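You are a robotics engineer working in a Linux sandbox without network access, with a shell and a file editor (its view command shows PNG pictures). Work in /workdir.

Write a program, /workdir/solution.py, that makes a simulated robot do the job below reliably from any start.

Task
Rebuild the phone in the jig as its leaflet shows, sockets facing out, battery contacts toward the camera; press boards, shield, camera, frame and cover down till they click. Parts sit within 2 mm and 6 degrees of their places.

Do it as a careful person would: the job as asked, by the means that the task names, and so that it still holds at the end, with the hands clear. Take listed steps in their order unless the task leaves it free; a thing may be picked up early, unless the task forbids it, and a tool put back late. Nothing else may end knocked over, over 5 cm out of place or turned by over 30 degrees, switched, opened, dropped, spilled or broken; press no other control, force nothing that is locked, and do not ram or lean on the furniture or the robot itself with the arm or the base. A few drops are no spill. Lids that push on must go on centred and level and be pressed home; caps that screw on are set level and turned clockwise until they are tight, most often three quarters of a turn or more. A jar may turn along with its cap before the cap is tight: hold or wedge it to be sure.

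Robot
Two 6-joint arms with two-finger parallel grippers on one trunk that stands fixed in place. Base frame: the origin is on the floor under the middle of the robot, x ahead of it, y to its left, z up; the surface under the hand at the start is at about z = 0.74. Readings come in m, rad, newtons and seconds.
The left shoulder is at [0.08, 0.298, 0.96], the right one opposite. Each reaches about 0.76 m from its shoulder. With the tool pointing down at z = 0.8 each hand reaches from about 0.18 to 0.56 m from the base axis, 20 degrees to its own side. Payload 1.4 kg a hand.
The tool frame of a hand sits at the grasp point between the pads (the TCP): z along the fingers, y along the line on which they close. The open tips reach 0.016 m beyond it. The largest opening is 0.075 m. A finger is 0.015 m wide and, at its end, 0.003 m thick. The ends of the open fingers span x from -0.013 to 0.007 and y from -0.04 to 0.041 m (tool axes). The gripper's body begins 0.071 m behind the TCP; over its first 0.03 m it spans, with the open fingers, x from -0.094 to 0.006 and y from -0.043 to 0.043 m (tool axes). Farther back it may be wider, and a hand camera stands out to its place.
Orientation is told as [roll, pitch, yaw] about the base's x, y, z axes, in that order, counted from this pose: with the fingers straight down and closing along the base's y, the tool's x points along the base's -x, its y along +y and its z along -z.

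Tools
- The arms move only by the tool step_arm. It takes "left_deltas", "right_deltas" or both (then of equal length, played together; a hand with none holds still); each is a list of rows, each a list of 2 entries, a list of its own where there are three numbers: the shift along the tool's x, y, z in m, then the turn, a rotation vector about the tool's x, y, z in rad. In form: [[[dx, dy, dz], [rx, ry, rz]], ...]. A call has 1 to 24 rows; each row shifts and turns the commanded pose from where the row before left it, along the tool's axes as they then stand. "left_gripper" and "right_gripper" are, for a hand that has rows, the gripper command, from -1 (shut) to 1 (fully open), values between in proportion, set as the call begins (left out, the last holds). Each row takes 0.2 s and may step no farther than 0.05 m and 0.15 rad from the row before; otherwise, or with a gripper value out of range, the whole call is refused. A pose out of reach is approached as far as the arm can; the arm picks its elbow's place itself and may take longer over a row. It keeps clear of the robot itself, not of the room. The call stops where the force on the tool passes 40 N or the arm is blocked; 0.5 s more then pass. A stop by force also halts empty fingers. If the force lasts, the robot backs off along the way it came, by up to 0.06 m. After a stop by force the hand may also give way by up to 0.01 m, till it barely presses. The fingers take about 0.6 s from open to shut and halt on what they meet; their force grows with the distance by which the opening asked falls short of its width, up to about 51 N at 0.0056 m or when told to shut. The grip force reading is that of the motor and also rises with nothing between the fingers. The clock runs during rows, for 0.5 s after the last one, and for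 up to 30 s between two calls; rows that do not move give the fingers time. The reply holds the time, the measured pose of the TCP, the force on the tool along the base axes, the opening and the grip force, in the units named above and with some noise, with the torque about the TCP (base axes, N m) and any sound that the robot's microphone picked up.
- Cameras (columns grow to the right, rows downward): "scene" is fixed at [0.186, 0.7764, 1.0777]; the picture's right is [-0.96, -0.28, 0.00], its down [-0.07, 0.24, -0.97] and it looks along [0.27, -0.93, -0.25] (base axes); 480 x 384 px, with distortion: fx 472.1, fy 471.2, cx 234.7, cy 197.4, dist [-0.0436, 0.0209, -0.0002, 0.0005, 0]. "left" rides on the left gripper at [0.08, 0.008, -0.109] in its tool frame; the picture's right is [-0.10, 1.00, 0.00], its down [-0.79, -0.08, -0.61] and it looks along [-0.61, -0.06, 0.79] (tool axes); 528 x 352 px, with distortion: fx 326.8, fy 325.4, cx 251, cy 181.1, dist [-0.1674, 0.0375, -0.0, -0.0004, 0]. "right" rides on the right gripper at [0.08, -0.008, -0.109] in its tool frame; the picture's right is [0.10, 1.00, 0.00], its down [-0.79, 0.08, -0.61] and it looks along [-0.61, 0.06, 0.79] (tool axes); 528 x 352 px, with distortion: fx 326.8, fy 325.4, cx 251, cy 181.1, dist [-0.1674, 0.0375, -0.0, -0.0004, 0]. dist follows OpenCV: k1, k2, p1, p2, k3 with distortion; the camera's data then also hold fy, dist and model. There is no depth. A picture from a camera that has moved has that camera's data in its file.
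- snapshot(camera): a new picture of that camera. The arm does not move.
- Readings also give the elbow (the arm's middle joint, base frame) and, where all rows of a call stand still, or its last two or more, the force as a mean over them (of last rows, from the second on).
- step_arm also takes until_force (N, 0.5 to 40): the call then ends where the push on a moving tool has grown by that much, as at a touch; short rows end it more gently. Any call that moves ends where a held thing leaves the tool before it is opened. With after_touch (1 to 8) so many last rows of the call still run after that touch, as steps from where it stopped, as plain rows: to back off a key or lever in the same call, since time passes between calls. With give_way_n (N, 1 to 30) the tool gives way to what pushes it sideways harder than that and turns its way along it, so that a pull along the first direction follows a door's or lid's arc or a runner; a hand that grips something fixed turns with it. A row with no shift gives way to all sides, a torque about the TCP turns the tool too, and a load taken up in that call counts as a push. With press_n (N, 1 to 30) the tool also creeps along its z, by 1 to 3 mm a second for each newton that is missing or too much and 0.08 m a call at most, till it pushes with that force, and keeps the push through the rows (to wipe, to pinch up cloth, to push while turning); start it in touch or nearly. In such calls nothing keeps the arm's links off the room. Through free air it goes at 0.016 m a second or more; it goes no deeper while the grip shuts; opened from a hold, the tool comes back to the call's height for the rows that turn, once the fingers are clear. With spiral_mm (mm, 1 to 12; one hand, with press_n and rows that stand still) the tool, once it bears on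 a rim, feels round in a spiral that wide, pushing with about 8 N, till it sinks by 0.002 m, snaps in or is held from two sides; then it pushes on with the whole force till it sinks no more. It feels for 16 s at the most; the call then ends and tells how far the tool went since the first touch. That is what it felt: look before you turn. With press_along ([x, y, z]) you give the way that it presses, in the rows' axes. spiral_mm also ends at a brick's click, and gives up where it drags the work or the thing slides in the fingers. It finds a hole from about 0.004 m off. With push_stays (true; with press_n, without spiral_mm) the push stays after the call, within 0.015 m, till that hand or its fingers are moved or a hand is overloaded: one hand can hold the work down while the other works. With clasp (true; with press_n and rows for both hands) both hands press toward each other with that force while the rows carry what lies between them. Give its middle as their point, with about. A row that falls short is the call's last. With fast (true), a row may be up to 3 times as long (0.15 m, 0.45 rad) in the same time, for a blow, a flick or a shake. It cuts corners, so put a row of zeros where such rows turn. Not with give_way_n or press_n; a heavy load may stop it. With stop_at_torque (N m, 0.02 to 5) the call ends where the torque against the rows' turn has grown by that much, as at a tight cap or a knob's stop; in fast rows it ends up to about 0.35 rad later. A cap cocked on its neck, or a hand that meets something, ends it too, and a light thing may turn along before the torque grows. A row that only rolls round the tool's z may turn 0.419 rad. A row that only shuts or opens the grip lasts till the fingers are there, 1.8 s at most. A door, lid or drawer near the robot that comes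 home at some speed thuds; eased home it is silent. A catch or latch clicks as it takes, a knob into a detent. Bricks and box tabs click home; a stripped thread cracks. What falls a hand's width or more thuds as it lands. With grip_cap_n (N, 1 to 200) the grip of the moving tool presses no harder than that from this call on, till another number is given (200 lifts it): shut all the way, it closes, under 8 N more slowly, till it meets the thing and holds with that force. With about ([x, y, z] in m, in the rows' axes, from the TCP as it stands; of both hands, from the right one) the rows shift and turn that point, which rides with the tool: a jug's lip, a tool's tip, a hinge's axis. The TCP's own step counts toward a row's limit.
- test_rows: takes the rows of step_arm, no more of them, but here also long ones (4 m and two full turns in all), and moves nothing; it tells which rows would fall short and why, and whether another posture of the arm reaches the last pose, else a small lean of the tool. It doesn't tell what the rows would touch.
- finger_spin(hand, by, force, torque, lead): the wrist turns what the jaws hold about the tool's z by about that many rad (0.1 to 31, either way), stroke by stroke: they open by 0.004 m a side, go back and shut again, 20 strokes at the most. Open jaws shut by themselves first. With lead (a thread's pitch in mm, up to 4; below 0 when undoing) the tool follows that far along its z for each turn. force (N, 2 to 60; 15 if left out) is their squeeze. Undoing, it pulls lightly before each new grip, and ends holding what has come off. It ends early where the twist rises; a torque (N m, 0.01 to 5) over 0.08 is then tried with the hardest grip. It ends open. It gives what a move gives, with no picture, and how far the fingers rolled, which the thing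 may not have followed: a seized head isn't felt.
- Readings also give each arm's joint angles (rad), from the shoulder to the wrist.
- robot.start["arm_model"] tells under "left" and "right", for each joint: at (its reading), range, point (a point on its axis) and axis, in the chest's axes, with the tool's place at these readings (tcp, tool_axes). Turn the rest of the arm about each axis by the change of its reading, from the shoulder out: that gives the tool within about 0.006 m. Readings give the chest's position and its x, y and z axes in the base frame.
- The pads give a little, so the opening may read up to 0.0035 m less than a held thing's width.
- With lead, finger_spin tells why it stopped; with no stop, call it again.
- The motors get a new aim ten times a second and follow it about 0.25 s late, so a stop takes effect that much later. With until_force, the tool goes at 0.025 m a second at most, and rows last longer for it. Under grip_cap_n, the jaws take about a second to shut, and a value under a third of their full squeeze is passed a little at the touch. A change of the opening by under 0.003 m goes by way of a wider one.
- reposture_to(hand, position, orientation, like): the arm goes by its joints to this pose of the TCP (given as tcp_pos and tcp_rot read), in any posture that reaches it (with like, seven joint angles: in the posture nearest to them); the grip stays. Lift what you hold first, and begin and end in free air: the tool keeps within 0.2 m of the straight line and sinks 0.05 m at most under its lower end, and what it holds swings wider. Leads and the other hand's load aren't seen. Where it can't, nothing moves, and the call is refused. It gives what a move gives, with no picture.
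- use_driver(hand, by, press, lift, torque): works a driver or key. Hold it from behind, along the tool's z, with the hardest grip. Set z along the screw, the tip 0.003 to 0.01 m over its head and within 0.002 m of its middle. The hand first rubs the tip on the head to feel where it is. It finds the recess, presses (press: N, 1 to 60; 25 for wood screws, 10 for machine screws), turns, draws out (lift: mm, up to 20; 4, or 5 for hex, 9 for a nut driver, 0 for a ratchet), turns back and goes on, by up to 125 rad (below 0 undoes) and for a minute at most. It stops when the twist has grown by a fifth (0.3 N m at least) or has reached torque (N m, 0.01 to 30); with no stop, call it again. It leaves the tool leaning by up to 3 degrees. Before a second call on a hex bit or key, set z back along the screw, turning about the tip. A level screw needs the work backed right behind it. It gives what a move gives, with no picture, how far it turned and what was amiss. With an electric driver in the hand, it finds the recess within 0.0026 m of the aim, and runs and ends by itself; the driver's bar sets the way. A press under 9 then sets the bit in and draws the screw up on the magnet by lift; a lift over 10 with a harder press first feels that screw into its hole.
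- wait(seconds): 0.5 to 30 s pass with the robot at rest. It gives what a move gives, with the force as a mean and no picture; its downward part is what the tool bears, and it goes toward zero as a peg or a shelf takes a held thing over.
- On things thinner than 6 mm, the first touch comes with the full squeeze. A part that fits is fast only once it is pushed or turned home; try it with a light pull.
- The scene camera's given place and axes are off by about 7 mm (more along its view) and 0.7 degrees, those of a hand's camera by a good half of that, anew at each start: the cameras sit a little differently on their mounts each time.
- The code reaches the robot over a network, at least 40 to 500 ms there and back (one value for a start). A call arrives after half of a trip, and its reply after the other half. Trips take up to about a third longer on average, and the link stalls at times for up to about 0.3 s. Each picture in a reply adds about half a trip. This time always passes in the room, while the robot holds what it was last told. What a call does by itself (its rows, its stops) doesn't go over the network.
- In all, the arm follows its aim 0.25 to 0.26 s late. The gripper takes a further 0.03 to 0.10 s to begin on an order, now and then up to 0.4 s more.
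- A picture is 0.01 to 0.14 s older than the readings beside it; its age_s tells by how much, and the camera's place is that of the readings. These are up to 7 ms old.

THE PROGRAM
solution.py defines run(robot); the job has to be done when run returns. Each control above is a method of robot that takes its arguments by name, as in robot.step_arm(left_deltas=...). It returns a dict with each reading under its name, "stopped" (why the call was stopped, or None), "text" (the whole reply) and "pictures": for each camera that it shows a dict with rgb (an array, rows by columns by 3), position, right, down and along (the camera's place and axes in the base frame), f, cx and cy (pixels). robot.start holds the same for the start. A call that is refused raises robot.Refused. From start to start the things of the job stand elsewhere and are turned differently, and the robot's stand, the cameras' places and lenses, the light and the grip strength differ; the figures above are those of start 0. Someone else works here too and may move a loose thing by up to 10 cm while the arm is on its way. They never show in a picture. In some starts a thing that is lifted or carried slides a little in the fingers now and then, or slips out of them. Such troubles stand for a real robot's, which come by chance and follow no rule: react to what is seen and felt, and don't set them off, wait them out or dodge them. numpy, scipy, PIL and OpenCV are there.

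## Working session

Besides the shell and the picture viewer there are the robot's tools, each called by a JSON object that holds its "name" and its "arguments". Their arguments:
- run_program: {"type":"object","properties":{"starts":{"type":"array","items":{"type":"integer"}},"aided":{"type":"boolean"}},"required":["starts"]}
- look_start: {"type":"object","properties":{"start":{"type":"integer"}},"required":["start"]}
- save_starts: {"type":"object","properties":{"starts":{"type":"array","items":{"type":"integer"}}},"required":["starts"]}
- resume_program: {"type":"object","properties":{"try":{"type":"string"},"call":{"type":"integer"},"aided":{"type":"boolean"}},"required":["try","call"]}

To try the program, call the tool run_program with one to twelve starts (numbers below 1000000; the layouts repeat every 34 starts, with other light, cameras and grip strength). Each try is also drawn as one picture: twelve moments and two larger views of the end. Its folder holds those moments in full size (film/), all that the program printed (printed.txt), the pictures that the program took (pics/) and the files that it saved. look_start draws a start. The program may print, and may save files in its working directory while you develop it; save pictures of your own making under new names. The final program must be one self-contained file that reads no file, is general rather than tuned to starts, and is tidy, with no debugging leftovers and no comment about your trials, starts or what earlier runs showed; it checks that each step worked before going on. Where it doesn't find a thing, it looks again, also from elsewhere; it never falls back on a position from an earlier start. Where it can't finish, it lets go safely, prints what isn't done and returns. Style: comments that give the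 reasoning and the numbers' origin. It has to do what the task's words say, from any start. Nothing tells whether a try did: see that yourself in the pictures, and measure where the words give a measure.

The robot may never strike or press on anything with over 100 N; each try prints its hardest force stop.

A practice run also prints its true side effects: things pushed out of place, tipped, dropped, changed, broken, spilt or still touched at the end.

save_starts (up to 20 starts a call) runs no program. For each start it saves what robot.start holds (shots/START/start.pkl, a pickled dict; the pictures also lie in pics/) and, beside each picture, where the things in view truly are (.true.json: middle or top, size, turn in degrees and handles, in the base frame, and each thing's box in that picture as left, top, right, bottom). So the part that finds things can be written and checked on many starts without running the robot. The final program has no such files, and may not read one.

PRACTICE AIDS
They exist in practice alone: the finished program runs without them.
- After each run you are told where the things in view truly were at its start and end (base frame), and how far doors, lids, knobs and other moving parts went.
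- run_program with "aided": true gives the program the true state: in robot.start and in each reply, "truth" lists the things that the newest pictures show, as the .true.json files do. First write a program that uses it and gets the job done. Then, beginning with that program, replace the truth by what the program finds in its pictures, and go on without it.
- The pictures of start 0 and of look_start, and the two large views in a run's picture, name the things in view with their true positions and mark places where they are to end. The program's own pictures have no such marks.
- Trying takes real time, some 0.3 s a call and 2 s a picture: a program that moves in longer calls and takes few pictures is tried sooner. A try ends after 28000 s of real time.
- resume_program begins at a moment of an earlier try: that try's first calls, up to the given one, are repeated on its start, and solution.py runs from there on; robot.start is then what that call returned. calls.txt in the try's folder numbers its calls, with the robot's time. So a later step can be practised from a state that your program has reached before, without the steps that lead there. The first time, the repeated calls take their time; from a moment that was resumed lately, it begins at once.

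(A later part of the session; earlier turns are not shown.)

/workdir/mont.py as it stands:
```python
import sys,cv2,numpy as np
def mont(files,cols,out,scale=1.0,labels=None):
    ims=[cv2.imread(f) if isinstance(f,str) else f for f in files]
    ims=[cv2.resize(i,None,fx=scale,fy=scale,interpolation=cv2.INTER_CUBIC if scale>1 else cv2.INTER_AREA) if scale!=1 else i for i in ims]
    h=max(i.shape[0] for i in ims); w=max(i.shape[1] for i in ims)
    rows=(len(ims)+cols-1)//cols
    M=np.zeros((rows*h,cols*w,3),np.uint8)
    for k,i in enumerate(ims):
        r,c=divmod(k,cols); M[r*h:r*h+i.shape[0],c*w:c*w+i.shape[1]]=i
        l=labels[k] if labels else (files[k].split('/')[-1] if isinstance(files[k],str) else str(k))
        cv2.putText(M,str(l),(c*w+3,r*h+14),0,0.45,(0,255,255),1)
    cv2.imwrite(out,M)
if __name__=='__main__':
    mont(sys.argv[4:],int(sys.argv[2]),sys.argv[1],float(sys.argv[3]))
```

View /workdir/v/m.png

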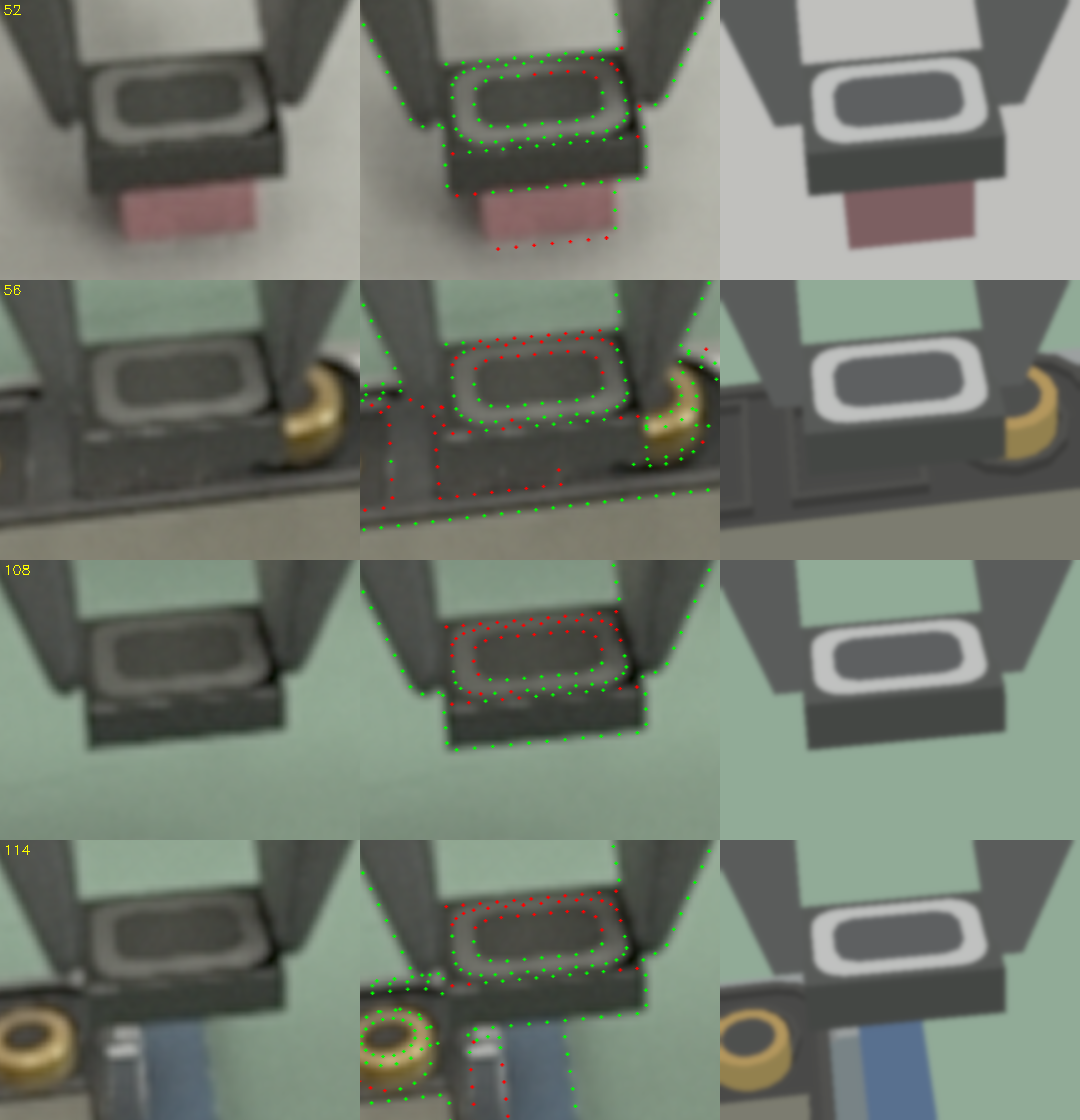

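```bash
cd /workdir; awk '/^===== frame/,/^===== batt/' runs/034*/printed.txt | grep -v '^$' | cut -c1-330
```

```text
===== frame
.ck 360 t=364.8 real=586
pick[360] frame right 0 25
 sight[363] right grey board True (array([ 543., -166.,  740.]), -96.4)
 look[365] r 0.3s q0.70 d [-0.6 -1.3 -0.6  0.   0.1  0.4] gre0.43 fra0.73 cov0.69 fin0.85
  creep[370] (-2.2 4.9 21.4) (-0.7 -0.3 4.8) (0.2 -2.1 -0.5) (0.2 -2.2 -1.0) (0.1 -1.8 -1.6) rot [ 0.1 -0.1 -0.1]
 look[371] r 0.3s q0.66 d [ 0.9  0.   0.5  0.2 -0.   0.2] gre0.45 fra0.62 bat0.90 cov0.70 fin0.78
  creep[381] (-0.3 -1.1 5.9) (-3.0 3.6 6.1) (-1.8 1.4 1.2) (-0.4 -0.6 -1.6) (-0.3 -0.8 -1.4) (-0.3 -1.3 -1.5) (-0.1 -0.3 -1.0) (-0.1 -0.4 -1.1) (-0.1 -0.3 -1.0) (-0.1 -0.3 -1.1) (0.5 -1.1 -1.3) rot [-0.  -0.3  0. ]
 look[382] r 0.3s q0.64 d [-0.1 -0.1 -0.5  0.1  0.   0. ] gre0.44 fra0.60 bat0.85 cov0.65 fin0.80
  creep[392] (0.6 -1.2 -1.8) (0.2 -1.2 -1.7) (0.1 -0.8 -0.8) (-0.3 0.8 0.9) (-0.1 1.1 1.0) (-0.1 1.1 1.1) (-0.6 0.8 1.0) (-0.3 0.9 1.0) (1.2 -1.5 -1.5) (1.0 -1.6 -1.5) (1.1 -1.3 -1.4) rot [-0.2 -0.1 -0. ]
 look[393] r 0.2s q0.66 d [ 0.2  0.   0.2 -0.   0.   0. ] gre0.51 fra0.61 bat0.87 cov0.72 fin0.80
  creep[394] (1.1 -1.1 -1.2) (0.1 0.7 0.3) rot [ 0.2  0.1 -0.1]
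 look[395] r 0.2s q0.68 d [-0.1 -0.1 -0.8 -0.  -0.   0. ] gre0.50 fra0.65 bat0.87 cov0.69 fin0.81
 look[397] r 0.3s q0.67 d [ 0.  -0.  -0.3 -0.   0.   0. ] gre0.49 fra0.61 bat0.88 cov0.73 fin0.80
picked[398] tip [-0.2  0.4 -0.2] rot [ 0.2  0.7 -0.4] 58.0
.ck 398 t=407.7 real=635
 look[400] r 1.5s q0.60 d [ 0.1 -0.2  0.6 -0.1 -0.   0.1] jig0.48 cha0.61 fin0.71 fra0.25
.look[400]  edge [ 5.   7.9 51.5 -4.9  0.2 -0.2] F [-3.6 -3.5 -1.2] tips [ -0.2 -27.7  -0.1] 58.0
  creep[403] (0.4 -0.7 8.7) (-0.9 0.0 3.0) (-0.7 0.1 1.1) rot [-0.1 -0.1 -0.1]
 look[404] r 0.5s q0.46 d [ 0.4  0.1 -0.1 -0.1  0.1 -0. ] jig0.55 cha0.42 fin0.70 fra0.35
.look[404]  edge [-0.9  4.  11.4 -5.9 -0.2 -0. ] F [0.9 0.4 1.2] tips [ -0.2 -27.7  -0.1] 58.0
  creep[405] (-0.9 0.7 6.5) (-0.2 -1.3 -1.8) rot [-0.9 -0.4 -0.1]
 look[406] r 0.4s q0.40 d [-0.1 -0.3  0.   0.  -0.1  0.1] jig0.51 cha0.34 fin0.74 fra0.42
.look[406]  edge [-0.1  2.1  3.1 -6.6 -0.5 -0.1] F [-0.3 -1.5  1.2] tips [ -0.2 -27.7  -0.1] 58.0
hover[406]  edge [-0.1  2.1  3.1 -6.6 -0.5 -0.1] F [-0.3 -1.5  1.2] tips [ -0.2 -27.7  -0.1] 58.0
 look[421] r 0.6s q0.39 d [-0.4  0.2 -0.2 -0.  -0.2 -0.1] jig0.49 cha0.31 fin0.72 fra0.48
.look[421]  edge [ 0.2  3.2 -4.4 -6.5 -0.6 -0.2] F [-3.6 -2.7  0.2] tips [ -0.2 -27.7  -0.1] 58.0
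  steer[421] (-0.1 2.1 3.1|1.5 -0.4 1.2) (-0.0 1.9 1.8|4.9 -7.9 0.4) (-0.5 2.8 -0.9|3.6 -4.4 0.2) (-0.6 2.8 -0.7|1.6 -2.7 0.8) (-0.8 3.6 -0.2|2.6 -4.3 0.1) (-0.9 3.6 -0.1|1.0 -1.4 0.7) (-1.0 3.7 -0.2|-0.1 -0.4 2.4) (-1.4 3.9 -0.4|-3.5 6.6 1.7) (-0.9 3.8 -2.2|-2.5 3.5 1.4) (-0.7 3.6 -4.3|2.9 -5.5 0.3) (-0.9 3.7 -4.0|-0.7 0.1 -0.7
 look[428] r 0.4s q0.37 d [ 2.  -0.1 -0.8 -0.   0.3 -0. ] jig0.38 cha0.36 fin0.72 fra0.49
.look[428]  edge [ 0.7 -1.2 -5.5 -7.3 -0.6 -0.2] F [ 0.6  0.1 -1.1] tips [ -0.2 -27.7  -0.1] 58.0
  steer[428] (0.2 3.2 -4.4|2.5 -3.7 0.2) (0.7 1.3 -4.3|-1.8 2.2 -0.9) (1.0 0.9 -5.6|-3.5 4.8 -0.7) (1.5 0.3 -5.9|1.4 -2.5 -0.4) (1.4 0.2 -5.7|-1.2 1.2 0.4) (0.9 -0.2 -5.5|-2.0 4.1 -0.2) (0.6 -1.2 -5.5|-0.1 0.6 -1.1)
 look[435] r 0.5s q0.40 d [ 2.2 -0.4 -1.3 -0.1  0.3 -0.1] jig0.42 cha0.37 fin0.72 fra0.51
.look[435]  edge [-0.2 -1.7 -5.3 -7.3 -0.5  0.1] F [7.5 4.5 0.5] tips [ -0.2 -27.7  -0.1] 58.0
  steer[435] (0.7 -1.2 -5.5|-0.1 0.6 -1.1) (0.4 -1.6 -5.8|0.4 0.2 -1.1) (0.4 -1.5 -5.7|-0.3 0.3 -0.7) (-0.0 -1.4 -5.4|-4.9 8.6 0.8) (0.7 -1.5 -6.1|0.8 1.0 -0.5) (0.6 -1.5 -6.0|-0.1 1.7 -1.4) (-0.2 -1.7 -5.4|-4.1 7.7 0.5)
 look[442] r 0.5s q0.36 d [ 1.9  0.1 -0.4 -0.1  0.4 -0.1] jig0.36 cha0.36 fin0.72 fra0.48
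.look[442]  edge [ 0.1 -1.  -4.8 -6.6 -1.3 -0.2] F [-5.2 -2.7 -0.9] tips [ -0.2 -27.7  -0.1] 58.0
  steer[442] (-0.2 -1.7 -5.3|-4.1 7.7 0.5) (0.5 -1.5 -5.7|1.5 -0.1 -0.5) (0.2 -1.5 -6.0|-1.1 2.5 0.2) (0.2 -1.5 -6.0|-0.2 1.6 0.1) (0.2 -1.3 -5.7|-0.1 1.4 -0.1) (0.2 -1.3 -5.8|0.8 -1.2 -0.2) (0.1 -1.0 -4.9|2.4 -5.3 -0.9)
 look[449] r 0.5s q0.36 d [-0.5 -0.5 -1.3 -0.1  0.1 -0.2] jig0.39 cha0.32 fin0.71 fra0.52
.look[449]  edge [-0.3 -0.7 -5.8 -5.8 -2.2 -0.2] F [3.5 2.4 0.2] tips [ -0.2 -27.7  -0.1] 58.0
  steer[449] (0.1 -1.0 -4.8|2.4 -5.3 -0.9) (-0.4 -1.0 -4.6|1.9 -1.2 0.3) (-0.1 -0.7 -5.6|-1.2 4.6 0.4) (-0.1 -0.8 -5.7|-2.3 3.8 0.3) (-0.0 -0.6 -5.6|-2.0 4.2 -0.2) (-0.3 -0.8 -5.8|-2.4 3.8 0.8) (-0.3 -0.8 -5.8|-2.2 3.6 0.2)
 look[456] r 0.4s q0.42 d [ 0.2 -0.  -1.  -0.2  0.3 -0.2] jig0.43 cha0.40 fin0.72 fra0.54
.look[456]  edge [-0.2 -0.7 -6.  -5.1 -2.3 -0.2] F [2.  0.9 0.8] tips [ -0.2 -27.7  -0.1] 58.0
  steer[456] (-0.3 -0.7 -5.8|-2.2 3.6 0.2) (-0.3 -0.7 -5.8|-2.9 4.4 1.0) (-0.1 -0.7 -5.9|-3.2 5.1 0.2) (0.2 -0.9 -6.0|-2.8 5.3 1.6) (0.3 -0.9 -6.1|-0.6 1.6 1.1) (-0.3 -0.6 -5.8|-3.0 4.3 1.3) (-0.2 -0.7 -6.0|-0.8 2.0 0.8)
hooked[456]  edge [-0.2 -0.7 -6.  -5.1 -2.3 -0.2] F [2.  0.9 0.8] tips [ -0.2 -27.7  -0.1] 58.0
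.push[457] [0 0] 1.5 edge [ 0.3 -1.2 -6.2 -5.1 -2.5 -0.3] F [-3.8 -3.5  0.9] tips [ -0.2 -27.7  -0.1] 58.0
.push[458] [0 0] 3 edge [ 0.5 -1.3 -7.  -5.1 -2.5 -0.3] F [1.3 0.2 1.2] tips [ -0.2 -27.7  -0.1] 58.0
.push[459] [0 0] 5 edge [ 0.5 -1.5 -7.6 -5.1 -2.5 -0.3] F [ 0.8 -2.   4.3] tips [ -0.2 -27.7  -0.1] 58.0
.push[460] [0 0] 8 edge [ 0.7 -1.6 -8.4 -5.1 -2.6 -0.3] F [-0.4 -0.2  7.6] tips [ -0.2 -27.7  -0.1] 58.0
 look[465] r 0.5s q0.62 d [-0.4 -0.2 -0.3 -0.  -0.  -0.1] jig0.53 cha0.61 fra0.67 fin0.83
 look[467] r 0.4s q0.53 d [-0.5  2.   0.4 -0.5 -0.4 -0.3] jig0.42 cha0.37 fra0.61 fin0.78
 look[469] r 0.3s q0.59 d [-0.1  0.7 -1.2 -0.2 -0.   0.1] jig0.47 cha0.54 fra0.67 fin0.82
  weigh 300.7 [ 0.1 -2.4  0.3  0.2 -0.4  0.1]
  weigh 334.5 [ 0.3 -3.   1.2 -0.2 -0.5  0.1]
  weigh 325.1 [ 0.3 -3.   1.1 -0.1 -0.5  0.1]
  weigh 321.0 [ 0.3 -2.9  1.  -0.1 -0.4  0.1]
  weigh 318.3 [ 0.2 -2.9  1.  -0.1 -0.4  0.1]
  weigh 319.7 [ 0.2 -2.9  1.  -0.1 -0.4  0.1]
  weigh 323.4 [ 0.2 -2.9  1.  -0.1 -0.4  0.1]
  weigh 327.8 [ 0.3 -3.   1.1 -0.1 -0.4  0.1]
  weigh 330.1 [ 0.3 -3.   1.1 -0.1 -0.4  0.1]
  weigh 329.6 [ 0.3 -3.   1.1 -0.1 -0.5  0.1]
INSPECT[469] frame [ 0.3 -3.   1.2 -0.2 -0.5  0.1] sd [0.2 0.2 0.1 0.1 0.1 0.2] False 0
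   TRUTH[469] frame xy [-1.  0.] yaw 0.0 tilt 0 [0.767, 0.775] chassis [0.523, -0.002, 0.767] -90.0
pick[469] frame right 0 25
 look[471] r 0.4s q0.63 d [-1.  -0.7 -0.2  0.1  0.2  0.1] jig0.59 cha0.61 fra0.65 fin0.80
  creep[474] (-3.7 3.0 16.3) (-1.1 -1.3 2.8) (-1.3 -0.6 1.2) rot [ 0.2  0.1 -0.2]
 look[475] r 0.4s q0.48 d [ 0.1  0.7  1.1  0.  -0.1 -0. ] jig0.43 cha0.28 fra0.59 fin0.78
  creep[485] (-2.0 -0.2 9.4) (-2.2 0.7 4.9) (-0.4 -1.4 -0.8) (-0.0 -2.7 -3.6) (-0.1 -2.1 -3.2) (-0.1 -1.9 -3.1) (-0.0 -1.5 -2.6) (-0.2 -0.4 -2.6) (0.5 -0.3 -2.2) (1.2 0.0 -1.9) (1.8 -0.2 -1.9) rot [-0.1 -0.2  0.2]
 look[486] r 0.3s q0.42 d [ 0.8 -0.8 -2.  -0.1 -0.1 -0. ] jig0.49 cha0.21 fra0.46 fin0.82
  creep[496] (2.7 -0.2 -4.0) (2.2 0.1 -3.6) (0.4 3.4 2.7) (1.1 0.3 0.1) (1.1 0.5 0.4) (1.0 0.5 0.4) (1.1 0.5 0.8) (0.7 0.4 0.8) (0.3 0.2 0.8) (0.3 0.1 0.9) (0.2 0.1 0.9) rot [-0.2  0.1 -0. ]
 look[497] r 0.4s q0.43 d [ 0.3 -0.2 -0.5 -0.   0.  -0. ] jig0.44 cha0.20 fra0.52 fin0.80
  creep[506] (0.2 0.1 0.9) (-0.0 0.2 0.8) (-2.0 -0.3 -0.1) (-1.9 -0.6 -0.7) (-1.6 -0.8 -1.0) (-2.1 -0.9 -0.7) (-1.8 -0.7 -0.7) (-1.3 -0.5 -0.6) (0.6 -2.0 -1.6) (0.5 0.3 -0.4) rot [-0.  -0.1 -0.2]
 look[507] r 0.4s q0.42 d [-0.5  0.6  0.1  0.  -0.1  0. ] jig0.44 cha0.21 fra0.51 fin0.80
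 look[509] r 0.3s q0.41 d [ 0.2 -0.6 -0.5 -0.1 -0.  -0. ] jig0.40 cha0.18 fra0.50 fin0.71
picked[510] tip [-0.1  0.   1.2] rot [ 0.1  0.3 -0.1] 58.0
.ck 510 t=506.5 real=827
 look[512] r 1.5s q0.58 d [ 1.8  0.   0.5 -0.  -0.1  0. ] jig0.43 cha0.61 fin0.71 fra0.27
.look[512]  edge [-0.9  5.1 50.9 -5.  -0.  -0.4] F [-8.5 -5.3 -1.1] tips [ -0.1 -28.    1.2] 58.0
  creep[514] (-0.7 2.3 9.8) (-0.3 -0.4 1.5) rot [-0.5 -0.2 -0. ]
 look[515] r 0.5s q0.42 d [ 0.9  0.2  0.1 -0.1  0.1 -0. ] jig0.45 cha0.41 fin0.70 fra0.37
.look[515]  edge [-0.3  3.4 12.  -6.2 -0.2 -0. ] F [-0.7 -0.5  0.9] tips [ -0.1 -28.    1.2] 58.0
  creep[517] (-0.2 -0.4 6.9) (-0.7 0.5 4.2) (-0.0 -0.8 1.0) rot [-0.7 -0.1 -0. ]
 look[518] r 0.5s q0.39 d [ 0.9  0.2  0.   0.  -0.1  0. ] jig0.45 cha0.36 fin0.72 fra0.43
.look[518]  edge [ 0.   3.   6.  -6.4 -0.1 -0. ] F [0.7 0.6 0.8] tips [ -0.1 -28.    1.2] 58.0
hover[518]  edge [ 0.   3.   6.  -6.4 -0.1 -0. ] F [0.7 0.6 0.8] tips [ -0.1 -28.    1.2] 58.0
 look[529] r 0.5s q0.36 d [ 0.8  0.3  0.1 -0.  -0.2  0. ] jig0.43 cha0.31 fin0.72 fra0.47
.look[529]  edge [-0.3  3.7 -3.2 -6.5 -0.1  0.2] F [-0.5 -0.1  0.9] tips [ -0.1 -28.    1.2] 58.0
  steer[529] (0.0 3.0 6.0|-0.6 0.7 0.8) (-0.1 3.3 5.3|0.3 0.8 1.2) (0.4 2.7 2.1|0.2 -0.6 0.6) (1.0 1.7 -1.8|4.3 -9.1 0.4) (-1.4 4.9 -0.4|-0.7 0.4 1.1) (-0.9 5.0 -0.2|-1.3 0.9 0.8) (-0.4 4.3 -2.9|-2.5 3.9 1.5) (1.3 2.0 -3.4|3.2 -4.7 -1.0) (0.1 2.1 -3.7|3.3 -5.4 -0.7) (-0.4 3.2 -3.6|1.1 -4.6 0.9) (-0.2 3.4 -3.2|0.1 -0.5 0.9)
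 look[536] r 0.5s q0.47 d [-0.1  0.3 -0.  -0.1 -0.4 -0. ] jig0.52 cha0.42 fin0.71 fra0.50
.look[536]  edge [ 0.4 -0.8  0.5 -4.2 -0.8  0.3] F [-2.1 -2.6  0. ] tips [ -0.3 -28.3   0.7] 58.0
  steer[536] (-0.3 3.7 -3.2|0.1 -0.5 0.9) (0.4 3.0 -3.3|-0.5 1.3 -0.5) (0.1 3.0 -3.2|-1.3 2.7 0.7) (0.3 2.8 -3.2|-3.5 7.9 0.6) (0.6 2.4 -3.4|-2.1 3.6 -0.1) (1.3 0.3 -4.3|-1.7 2.9 1.0) (1.6 -2.8 -5.3|2.5 -2.2 0.0)
 look[543] r 0.5s q0.45 d [-0.3 -0.3 -0.  -0.  -0.1  0. ] jig0.48 cha0.42 fin0.71 fra0.51
.look[543]  edge [-0.  -0.7  0.6 -4.1 -0.7  0.3] F [3.5 1.4 0.5] tips [ -0.3 -28.3   0.6] 58.0
  steer[543] (0.4 -0.8 0.5|2.5 -2.2 0.0) (0.3 -0.8 0.8|2.0 -0.9 -0.2) (-0.0 -0.6 0.4|0.6 0.4 -0.2) (0.0 -0.7 0.5|0.5 1.6 -1.0) (0.0 -0.7 0.5|0.2 0.5 0.1) (0.0 -0.6 0.6|-1.2 2.9 -0.4) (0.0 -0.6 0.5|-1.2 3.6 0.5)
 look[550] r 0.4s q0.46 d [ 0.1  0.  -0.5  0.1 -0.1 -0.1] jig0.45 cha0.48 fin0.70 fra0.53
.look[550]  edge [ 0.6 -0.5  0.8 -1.6 -1.  -0.6] F [ 4.8  1.7 -0.1] tips [ -0.3 -28.3   0.6] 58.0
  steer[550] (-0.0 -0.7 0.6|-1.2 3.6 0.5) (0.5 -0.8 -1.7|-0.2 1.9 0.7) (0.3 -0.8 -1.5|-1.5 4.3 0.1) (0.7 -0.8 -1.2|-0.4 2.9 -0.9) (0.6 -0.8 -1.2|0.1 2.7 -0.8) (0.3 -0.8 -1.8|-2.6 5.6 -0.3) (0.3 -0.8 -1.6|-1.5 4.9 -0.1)
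 look[557] r 0.5s q0.45 d [ 0.4 -0.4  0.1 -0.   0.1 -0. ] jig0.47 cha0.41 fin0.69 fra0.54
.look[557]  edge [ 0.3 -0.1  0.2 -0.6 -1.1 -0.1] F [2.  1.3 0.3] tips [ -0.4 -28.4   0.6] 58.0
  steer[557] (0.6 -0.5 0.8|-1.5 4.9 -0.1) (0.5 -0.8 0.4|-0.8 1.7 -0.8) (0.2 -0.8 0.5|-3.7 7.2 0.9) (0.3 -0.9 0.2|-0.6 4.3 0.3) (-0.5 -1.0 -1.7|-2.1 4.2 0.9) (-0.3 -1.0 -1.9|1.4 -0.6 1.5) (-0.3 -0.9 -1.6|-1.2 2.1 0.3)
hooked[557]  edge [ 0.3 -0.1  0.2 -0.6 -1.1 -0.1] F [2.  1.3 0.3] tips [ -0.4 -28.4   0.6] 58.0
.push[558] [0 0] 1.5 edge [ 0.8 -0.2 -0.4 -0.6 -1.2 -0.1] F [-1.2 -1.4  1. ] tips [ -0.4 -28.4   0.6] 58.0
   [559] t=546.2  ['heard: snap']
.push[559] [0 0] 3 edge [ 0.8  0.2 -1.5 -0.5 -1.2 -0.1] F [3.9 1.3 1.3] tips [ -0.4 -28.4   0.6] 58.0
 look[563] r 0.3s q0.65 d [-0.3  0.3 -0.3 -0.   0.1  0. ] jig0.55 cha0.65 fra0.69 fin0.84
 look[565] r 0.3s q0.61 d [ 0.3  0.1  0.8 -0.2  0.   0. ] jig0.45 cha0.81 fra0.61 fin0.79
INSPECT[565] frame [ 0.6 -0.2 -0.2 -0.2 -0.2 -0.3] sd [0.1 0.1 0.1 0.1 0.2 0.1] True 0
   TRUTH[565] frame xy [-0.  0.] yaw 0.0 tilt 0 [0.766, 0.774] chassis [0.523, -0.002, 0.767] -90.0
===== battery
```

```bash
cd /workdir; cat zz.py; python3 zz.py 034 fra pd 110 110 2 2 421 456 465 467 469 475
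```

```text
"""zz.py RUN name|- mode half_x half_y scale cols looks..."""
import sys,glob
from devh import *
from mont import mont
run,name,mode,hx,hy,sc,cols=sys.argv[1:8]
ims=[zoom(loadview(glob.glob(f'runs/{run}*/z/{int(k):03d}.pkl')[0]),None if name=='-' else name,(int(hx),int(hy)),float(sc),mode) for k in sys.argv[8:]]
mont(ims,int(cols),'v/m.png',1,sys.argv[8:])
```

View /workdir/v/m.png

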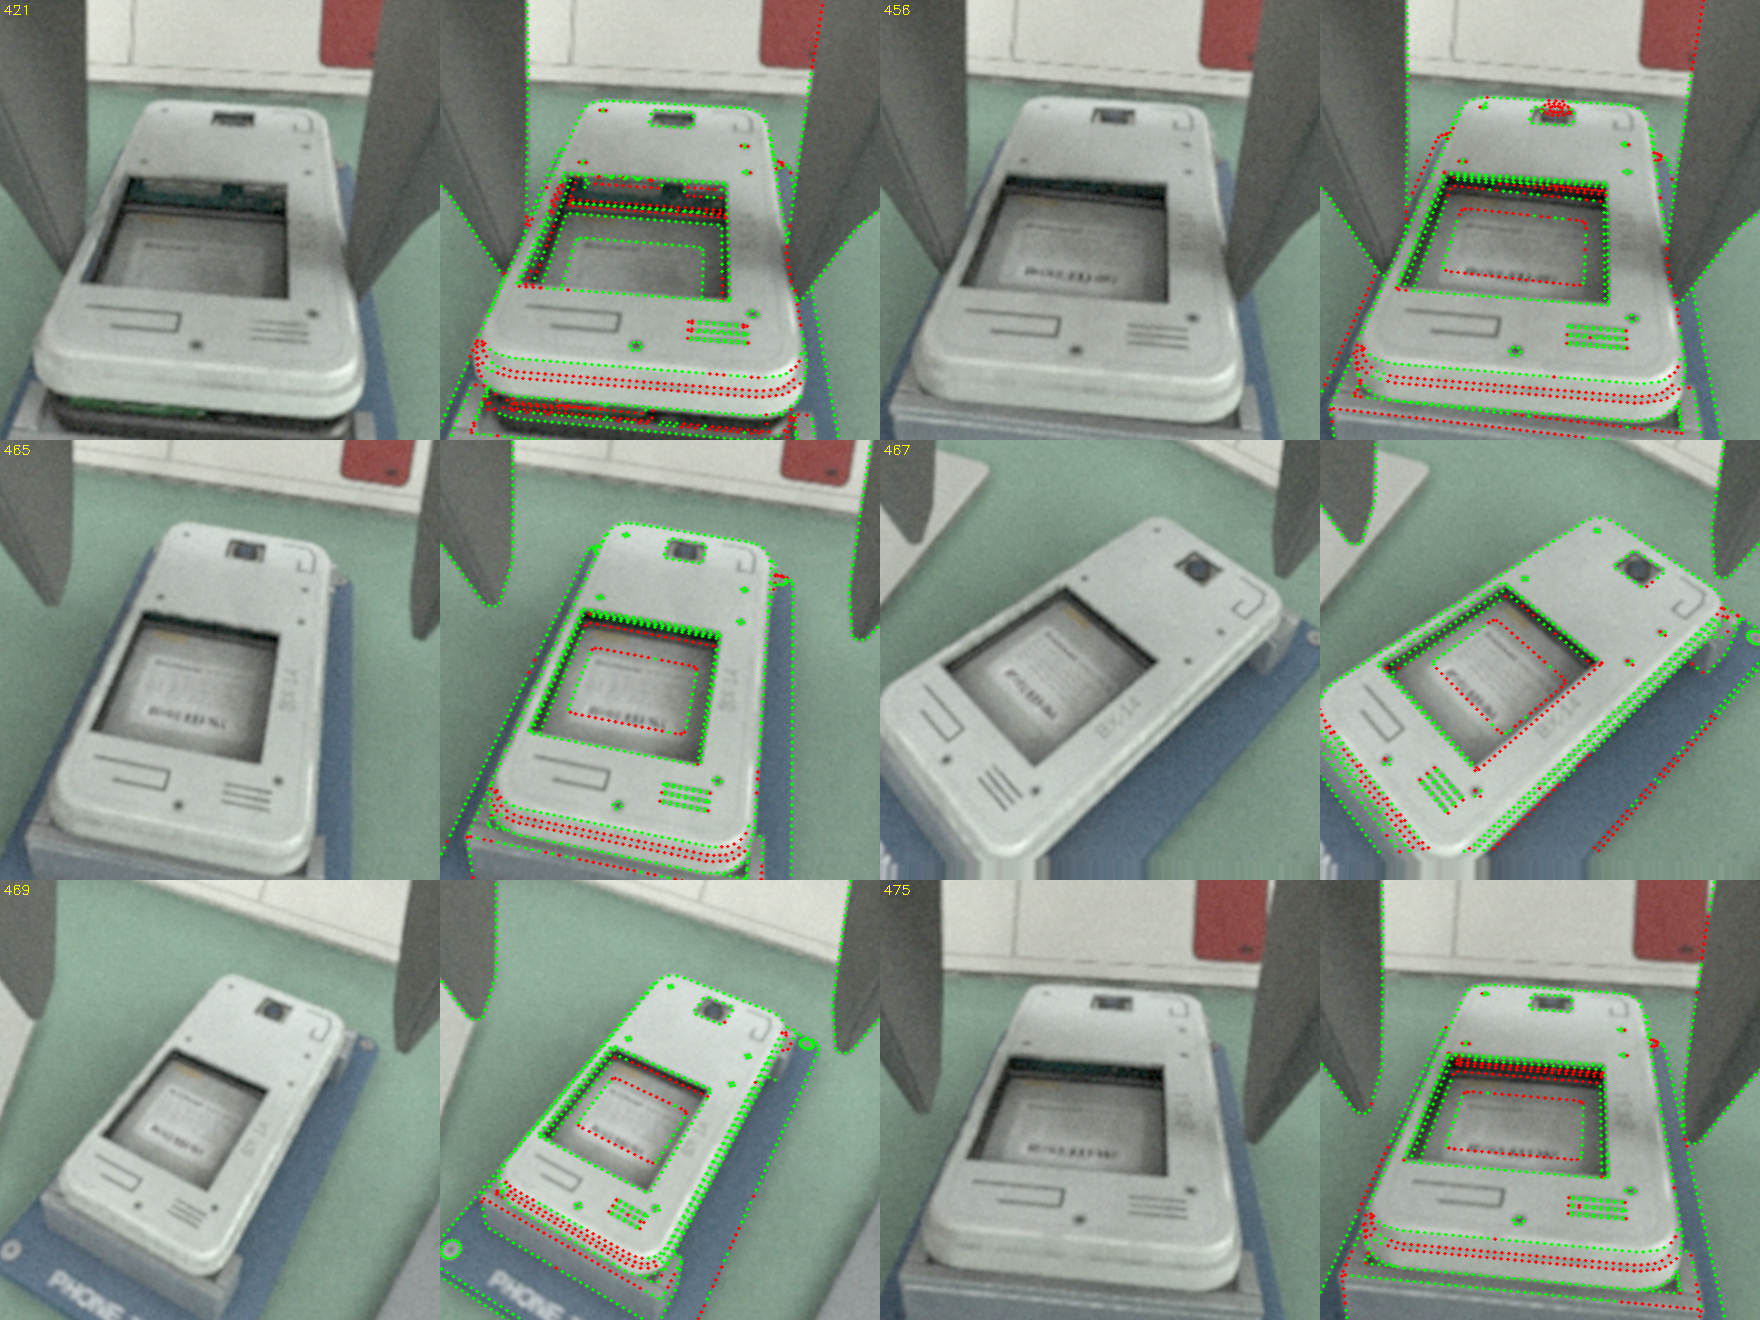

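```bash
cd /workdir; python3 zz.py 034 fra pdr 130 130 2 1 397 400 404
```

```text
(no output)
```

View /workdir/v/m.png

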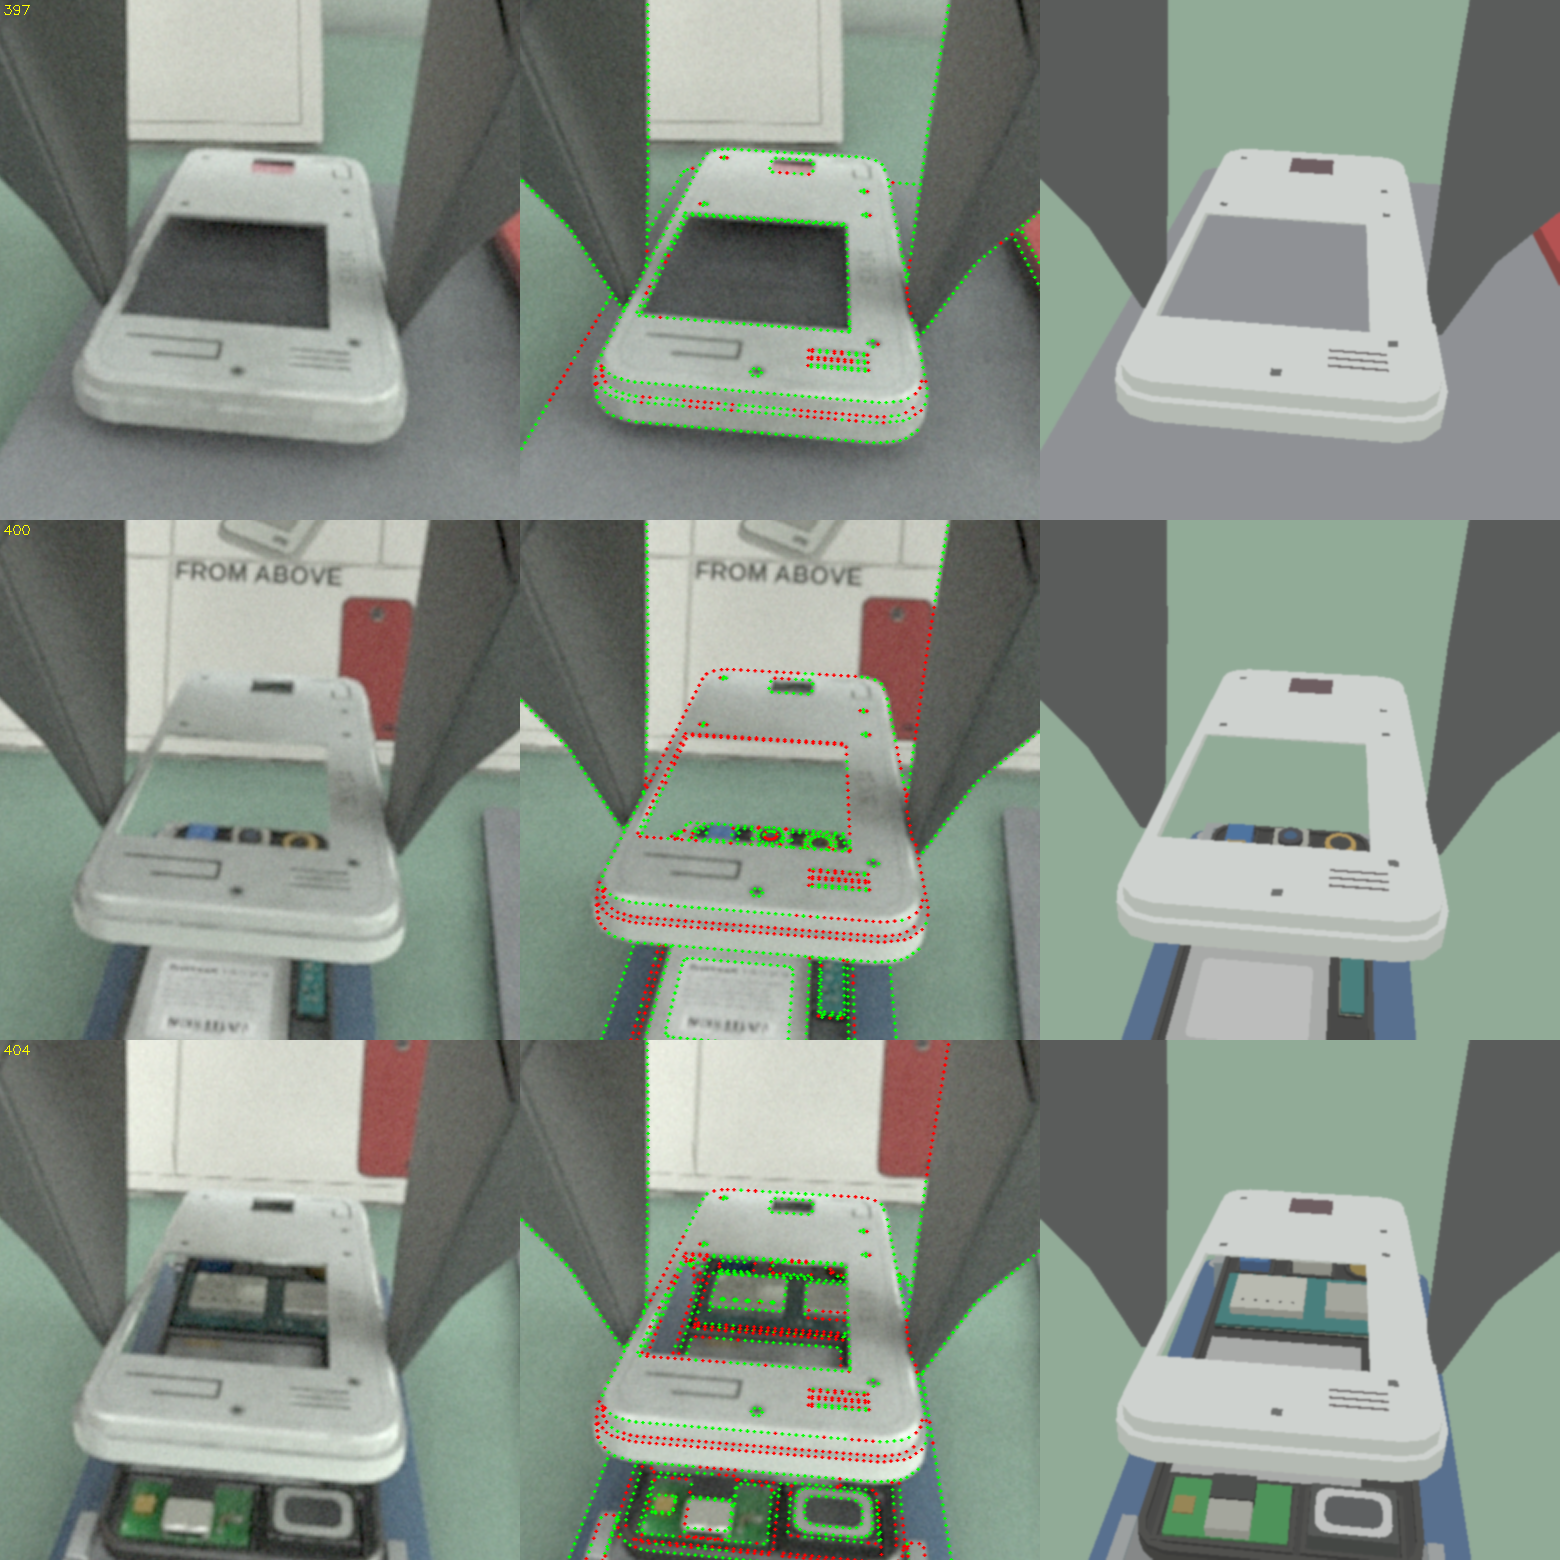

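```bash
cd /workdir; awk '/^===== cover/,/^END/' runs/034*/printed.txt | grep -v '^$' | cut -c1-250
```

```text
===== cover
.ck 622 t=608.7 real=981
pick[622] cover right 0 25
 look[624] r 0.2s q0.56 d [-1.4  0.3 -0.7  0.3 -0.2  0.1] gre0.39 cov0.63 fin0.82
  creep[630] (-3.4 3.6 20.2) (3.9 -2.5 4.2) (4.5 -4.3 -2.3) (3.0 -0.2 -0.6) (1.4 3.5 0.2) (0.9 1.8 -0.2) rot [ 0.8  0.4 -0.3]
 look[631] r 0.2s q0.60 d [-0.1  0.1  1.  -0.3  0.1 -0.1] gre0.60 cov0.59 fin0.83
  creep[641] (1.1 2.1 7.7) (0.3 2.1 4.7) (-1.0 -0.1 2.4) (-1.0 -0.2 1.0) (-0.3 -1.4 -2.1) (-0.4 -1.7 -2.2) (-0.5 -0.5 -1.2) (-0.7 -0.2 -1.4) (0.1 -0.1 -1.1) (0.1 -0.3 -1.3) (0.0 -0.2 -1.3) rot [ 0.2 -0.1  0. ]
 look[642] r 0.2s q0.57 d [-0.1  0.5 -0.2  0.1 -0.   0.1] gre0.62 cov0.54 fin0.82
  creep[652] (-0.5 -0.3 -1.5) (-0.5 -0.9 -1.4) (-0.3 -1.9 -1.4) (-0.4 -1.9 -1.2) (-0.7 -0.9 -0.8) (-0.5 1.4 0.7) (-0.5 1.6 1.0) (-0.2 0.9 0.7) (-0.2 0.9 0.8) (-0.1 -1.5 -1.0) (-0.5 -1.7 -0.8) rot [-0.2  0.   0.1]
 look[653] r 0.2s q0.59 d [ 0.  -0.2  0.  -0.   0.  -0. ] gre0.64 cov0.56 fin0.84
 look[655] r 0.2s q0.60 d [-0.1 -0.  -0.2 -0.1  0.1 -0. ] gre0.66 cov0.56 fin0.83
picked[656] tip [-0.  -1.7  0.5] rot [-0.4 -0.1  0. ] 58.0
.ck 656 t=640.8 real=1016
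 look[658] r 0.3s q0.79 d [-0.6  0.7  0.6  0.1 -0.   0. ] jig0.65 cha0.82 fin0.69 cov0.42
.look[658]  edge [ 0.9  2.9 50.3 -5.4  0.4  0.1] F [-5.4 -5.4 -0.9] tips [ -0.  -29.9   0.5] 58.0
  creep[660] (-1.0 1.8 11.1) (0.5 -0.7 -0.2) rot [-0.7 -0.2  0.1]
 look[661] r 0.4s q0.46 d [ 0.2  0.   0.1  0.   0.  -0. ] jig0.50 cha0.43 fin0.71 cov0.40
.look[661]  edge [ 0.9  3.1 11.1 -6.4 -0.3  0. ] F [-2.8 -2.2 -0.2] tips [ -0.  -29.9   0.5] 58.0
  creep[665] (0.9 -0.5 5.3) (1.2 -0.9 0.3) (1.0 -1.2 -2.2) (-0.3 1.9 -1.4) (-0.6 1.4 -1.5) rot [-0.6 -0.1 -0.2]
 look[666] r 1.4s q0.46 d [-0.2 -0.1 -0.1  0.   0.   0. ] jig0.51 cha0.42 fin0.71 cov0.22
.look[666]  edge [-0.4  4.7  4.  -6.3 -0.1 -0.1] F [-3.3 -2.1  0.9] tips [ -0.  -29.9   0.5] 58.0
hover[666]  edge [-0.4  4.7  4.  -6.3 -0.1 -0.1] F [-3.3 -2.1  0.9] tips [ -0.  -29.9   0.5] 58.0
 look[675] r 1.6s q0.43 d [ 0.3 -0.1 -0.2 -0.1  0.1  0. ] jig0.47 cha0.38 fin0.72 cov0.24
.look[675]  edge [-0.1  3.7 -0.1 -6.5 -0.3  0.1] F [1.2 1.5 0.6] tips [ -0.  -30.    0.5] 58.0
  steer[675] (-0.4 4.7 4.0|1.9 -3.4 0.9) (-0.2 4.9 4.1|-0.6 1.6 0.8) (-0.6 4.5 3.8|-0.4 -0.1 0.8) (0.9 2.4 0.6|3.2 -3.2 0.8) (0.8 2.4 0.7|2.9 -4.2 -0.3) (0.4 2.4 0.8|1.0 -1.2 0.8) (-0.8 4.0 2.6|-2.5 3.3 -0.2) (-0.5 4.4 2.4|-1.2 0.2 0.6) (-0.3 3.3 0.1
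 look[682] r 0.5s q0.34 d [ 1.9 -0.2  0.1  0.1 -0.   0.1] jig0.44 cha0.24 fin0.74 cov0.31
.look[682]  edge [-0.1 -0.5 -0.8 -7.2 -0.4 -0.1] F [ 1.9 -0.2 -0.6] tips [ -0.  -30.    0.5] 58.0
  steer[682] (-0.1 3.7 -0.1|-1.4 1.3 0.6) (0.7 3.1 -1.2|-0.4 0.9 -0.5) (0.9 1.5 -1.2|2.7 -3.4 -1.0) (0.3 0.8 -1.5|3.3 -3.9 0.6) (-0.3 -0.7 -1.2|4.7 -5.6 -1.2) (-0.1 -0.4 -0.9|1.2 -1.1 0.2) (-0.0 -0.4 -0.9|0.3 1.9 -0.6)
 look[689] r 1.7s q0.37 d [ 2.  -0.1  0.4  0.2 -0.   0.1] jig0.42 cha0.31 fin0.72 cov0.28
.look[689]  edge [ 0.1 -1.  -2.4 -6.6 -1.3 -0.1] F [-0.3 -1.4 -1.3] tips [ -0.  -30.    0.5] 58.0
  steer[689] (-0.1 -0.5 -0.8|0.3 1.9 -0.6) (-0.0 -0.5 -1.5|-4.6 7.4 -0.1) (0.3 -0.9 -2.4|2.8 -1.5 -1.0) (-0.2 -0.9 -2.2|2.7 -1.3 -1.2) (-0.1 -0.4 -3.9|-4.9 8.4 -0.5) (0.4 -1.0 -3.7|3.4 -4.1 -0.3) (0.1 -1.0 -2.5|1.4 -0.4 -1.3)
 look[696] r 0.5s q0.38 d [ 2.1 -0.1 -0.   0.1  0.1 -0. ] jig0.44 cha0.28 fin0.72 cov0.33
.look[696]  edge [ 0.2 -0.8 -3.7 -5.6 -2.2 -0.2] F [ 6.4  2.8 -1.1] tips [ -0.  -30.    0.5] 58.0
  steer[696] (0.1 -1.0 -2.4|1.4 -0.4 -1.3) (0.2 -0.8 -3.7|-1.9 5.7 -1.6) (0.4 -1.0 -4.1|1.0 -0.9 0.4) (0.4 -0.9 -3.9|-0.0 1.3 -0.7) (0.5 -0.9 -4.2|-2.7 4.4 -0.3) (0.4 -0.9 -4.3|-0.1 3.1 -0.8) (0.2 -0.7 -3.7|-2.5 6.5 -1.1)
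 look[703] r 0.4s q0.43 d [ 0.4 -0.4  0.   0.1 -0.1 -0.1] jig0.44 cha0.41 fin0.72 cov0.43
.look[703]  edge [-0.3  1.4  0.3 -1.8 -2.4 -0.1] F [ 3.4  0.8 -0.1] tips [ -0.2 -29.9   0.2] 58.0
  steer[703] (0.2 -0.8 -3.7|-2.5 6.5 -1.1) (0.2 -1.0 -3.9|-1.2 4.4 -0.3) (0.2 -1.0 -4.0|-0.6 4.1 -0.0) (-0.0 -1.0 -3.6|-1.1 4.2 0.2) (0.1 -1.0 -3.7|-0.1 2.7 -0.1) (-0.1 -0.7 -5.4|-1.2 3.8 -0.6) (-0.1 -0.7 -5.4|-0.6 3.4 -0.1)
hooked[703]  edge [-0.3  1.4  0.3 -1.8 -2.4 -0.1] F [ 3.4  0.8 -0.1] tips [ -0.2 -29.9   0.2] 58.0
.push[704] [0 0] 1.5 edge [ 0.1  1.4 -0.5 -1.5 -2.8 -0.1] F [4.7 2.7 1.3] tips [ -0.2 -29.9   0.2] 58.0
.push[705] [0 0] 3 edge [ 0.   1.2 -2.  -1.5 -2.8 -0. ] F [3.  0.  1.4] tips [ -0.2 -29.9   0.2] 58.0
.push[706] [0 0] 5 edge [ 0.2  1.  -2.5 -1.5 -2.8 -0. ] F [3.1 1.5 3.8] tips [ -0.2 -29.9   0.2] 58.0
.push[707] [0 0] 8 edge [ 0.5  0.3 -3.5 -1.6 -2.8 -0.1] F [ 1.8 -0.1  5. ] tips [ -0.2 -29.9   0.2] 58.0
 look[712] r 0.4s q0.62 d [-0.3 -0.8 -0.4 -0.   0.  -0. ] jig0.55 cha0.77 cov0.62 fin0.83
 look[714] r 0.3s q0.66 d [-0.5 -0.4  0.8  0.2 -0.1  0. ] jig0.33 cha0.92 cov0.79 fin0.77
  weigh 157.5 [ 0.2 -0.2  0.4  0.3  0.1  0.1]
  weigh 195.0 [ 0.5 -0.6  1.2 -0.  -0.2  0.1]
  weigh 191.2 [ 0.5 -0.6  1.4 -0.1 -0.3  0.1]
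  weigh 191.1 [ 0.5 -0.6  1.3 -0.  -0.3  0.1]
  weigh 191.2 [ 0.5 -0.6  1.3 -0.  -0.2  0.1]
  weigh 191.5 [ 0.5 -0.6  1.3 -0.  -0.2  0.1]
  weigh 191.1 [ 0.5 -0.6  1.3 -0.1 -0.2  0.2]
  weigh 192.9 [ 0.5 -0.6  1.4 -0.1 -0.3  0.2]
  weigh 193.4 [ 0.5 -0.6  1.4 -0.1 -0.3  0.2]
  weigh 192.3 [ 0.5 -0.6  1.4 -0.1 -0.3  0.2]
INSPECT[714] cover [-0.1 -0.3  1.2 -0.  -0.2  0.4] sd [0.2 0.2 0.1 0.1 0.2 0.2] False 0
   TRUTH[714] cover xy [-0.  0.] yaw 0.0 tilt 0 [0.772, 0.776] chassis [0.523, -0.002, 0.767] -90.0
NUDGE[714]
TOUCH[714] cover
 look[717] l 0.2s q0.85 d [-1.6 -2.  -0.2 -0.   0.1 -0.2] jig0.76 cov0.90 fin0.77
  creep[726] (4.9 -3.9 14.5) (1.1 -0.3 3.9) (-0.8 0.2 -2.3) (-0.8 0.2 -2.1) (-0.5 -0.2 -2.1) (-0.3 -0.7 -3.3) (-1.1 0.4 -4.3) (-3.2 1.9 -4.4) (0.7 -0.1 -0.3) rot [0.4 0.  0.3]
 look[727] l 0.3s q0.62 d [-0.7  0.7  0.   0.1 -0.1 -0. ] jig0.73 cha0.26 cov0.60 fin0.83
  creep[735] (0.5 1.2 3.3) (-0.0 1.1 2.7) (0.0 1.1 2.4) (0.0 0.8 2.4) (0.7 0.6 2.0) (1.3 -1.1 3.3) (3.0 -2.3 3.1) (0.2 -1.1 0.2) (-0.0 -1.0 -0.6) rot [-0.   0.2  0.2]
 look[736] l 0.4s q0.62 d [ 0.4 -0.1  0.5 -0.  -0.   0. ] jig0.74 cha0.48 cov0.57 fin0.84
  creep[737] (0.8 -1.0 1.7) (-0.5 -0.2 0.5) rot [0.2 0.5 0.2]
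   [738] t=724.1  ['heard: snap']
.push[738] [0. 0.] 2.5 [ 3.  -1.2  1.7]
 look[742] l 0.4s q0.73 d [ 0.1  0.5 -0.4  0.   0.   0.1] jig0.76 cha0.78 cov0.70 fin0.78
 look[744] l 0.4s q0.75 d [-0.1  0.4  0.3 -0.1 -0.   0.1] jig0.59 cha0.93 cov0.83 fin0.81
INSPECT[744] cover [-0.5 -0.4  0.  -0.5 -0.7  0.1] sd [0.1 0.1 0.2 0.1 0.2 0.1] True 0
   TRUTH[744] cover xy [-0.  0.] yaw 0.0 tilt 0 [0.771, 0.775] chassis [0.523, -0.002, 0.767] -90.0
END calls 745 real 1169
```

```bash
cd /workdir; python3 zz.py 034 cov pd 125 115 1.8 2 655 658 666 682 703 712
```

```text
(no output)
```

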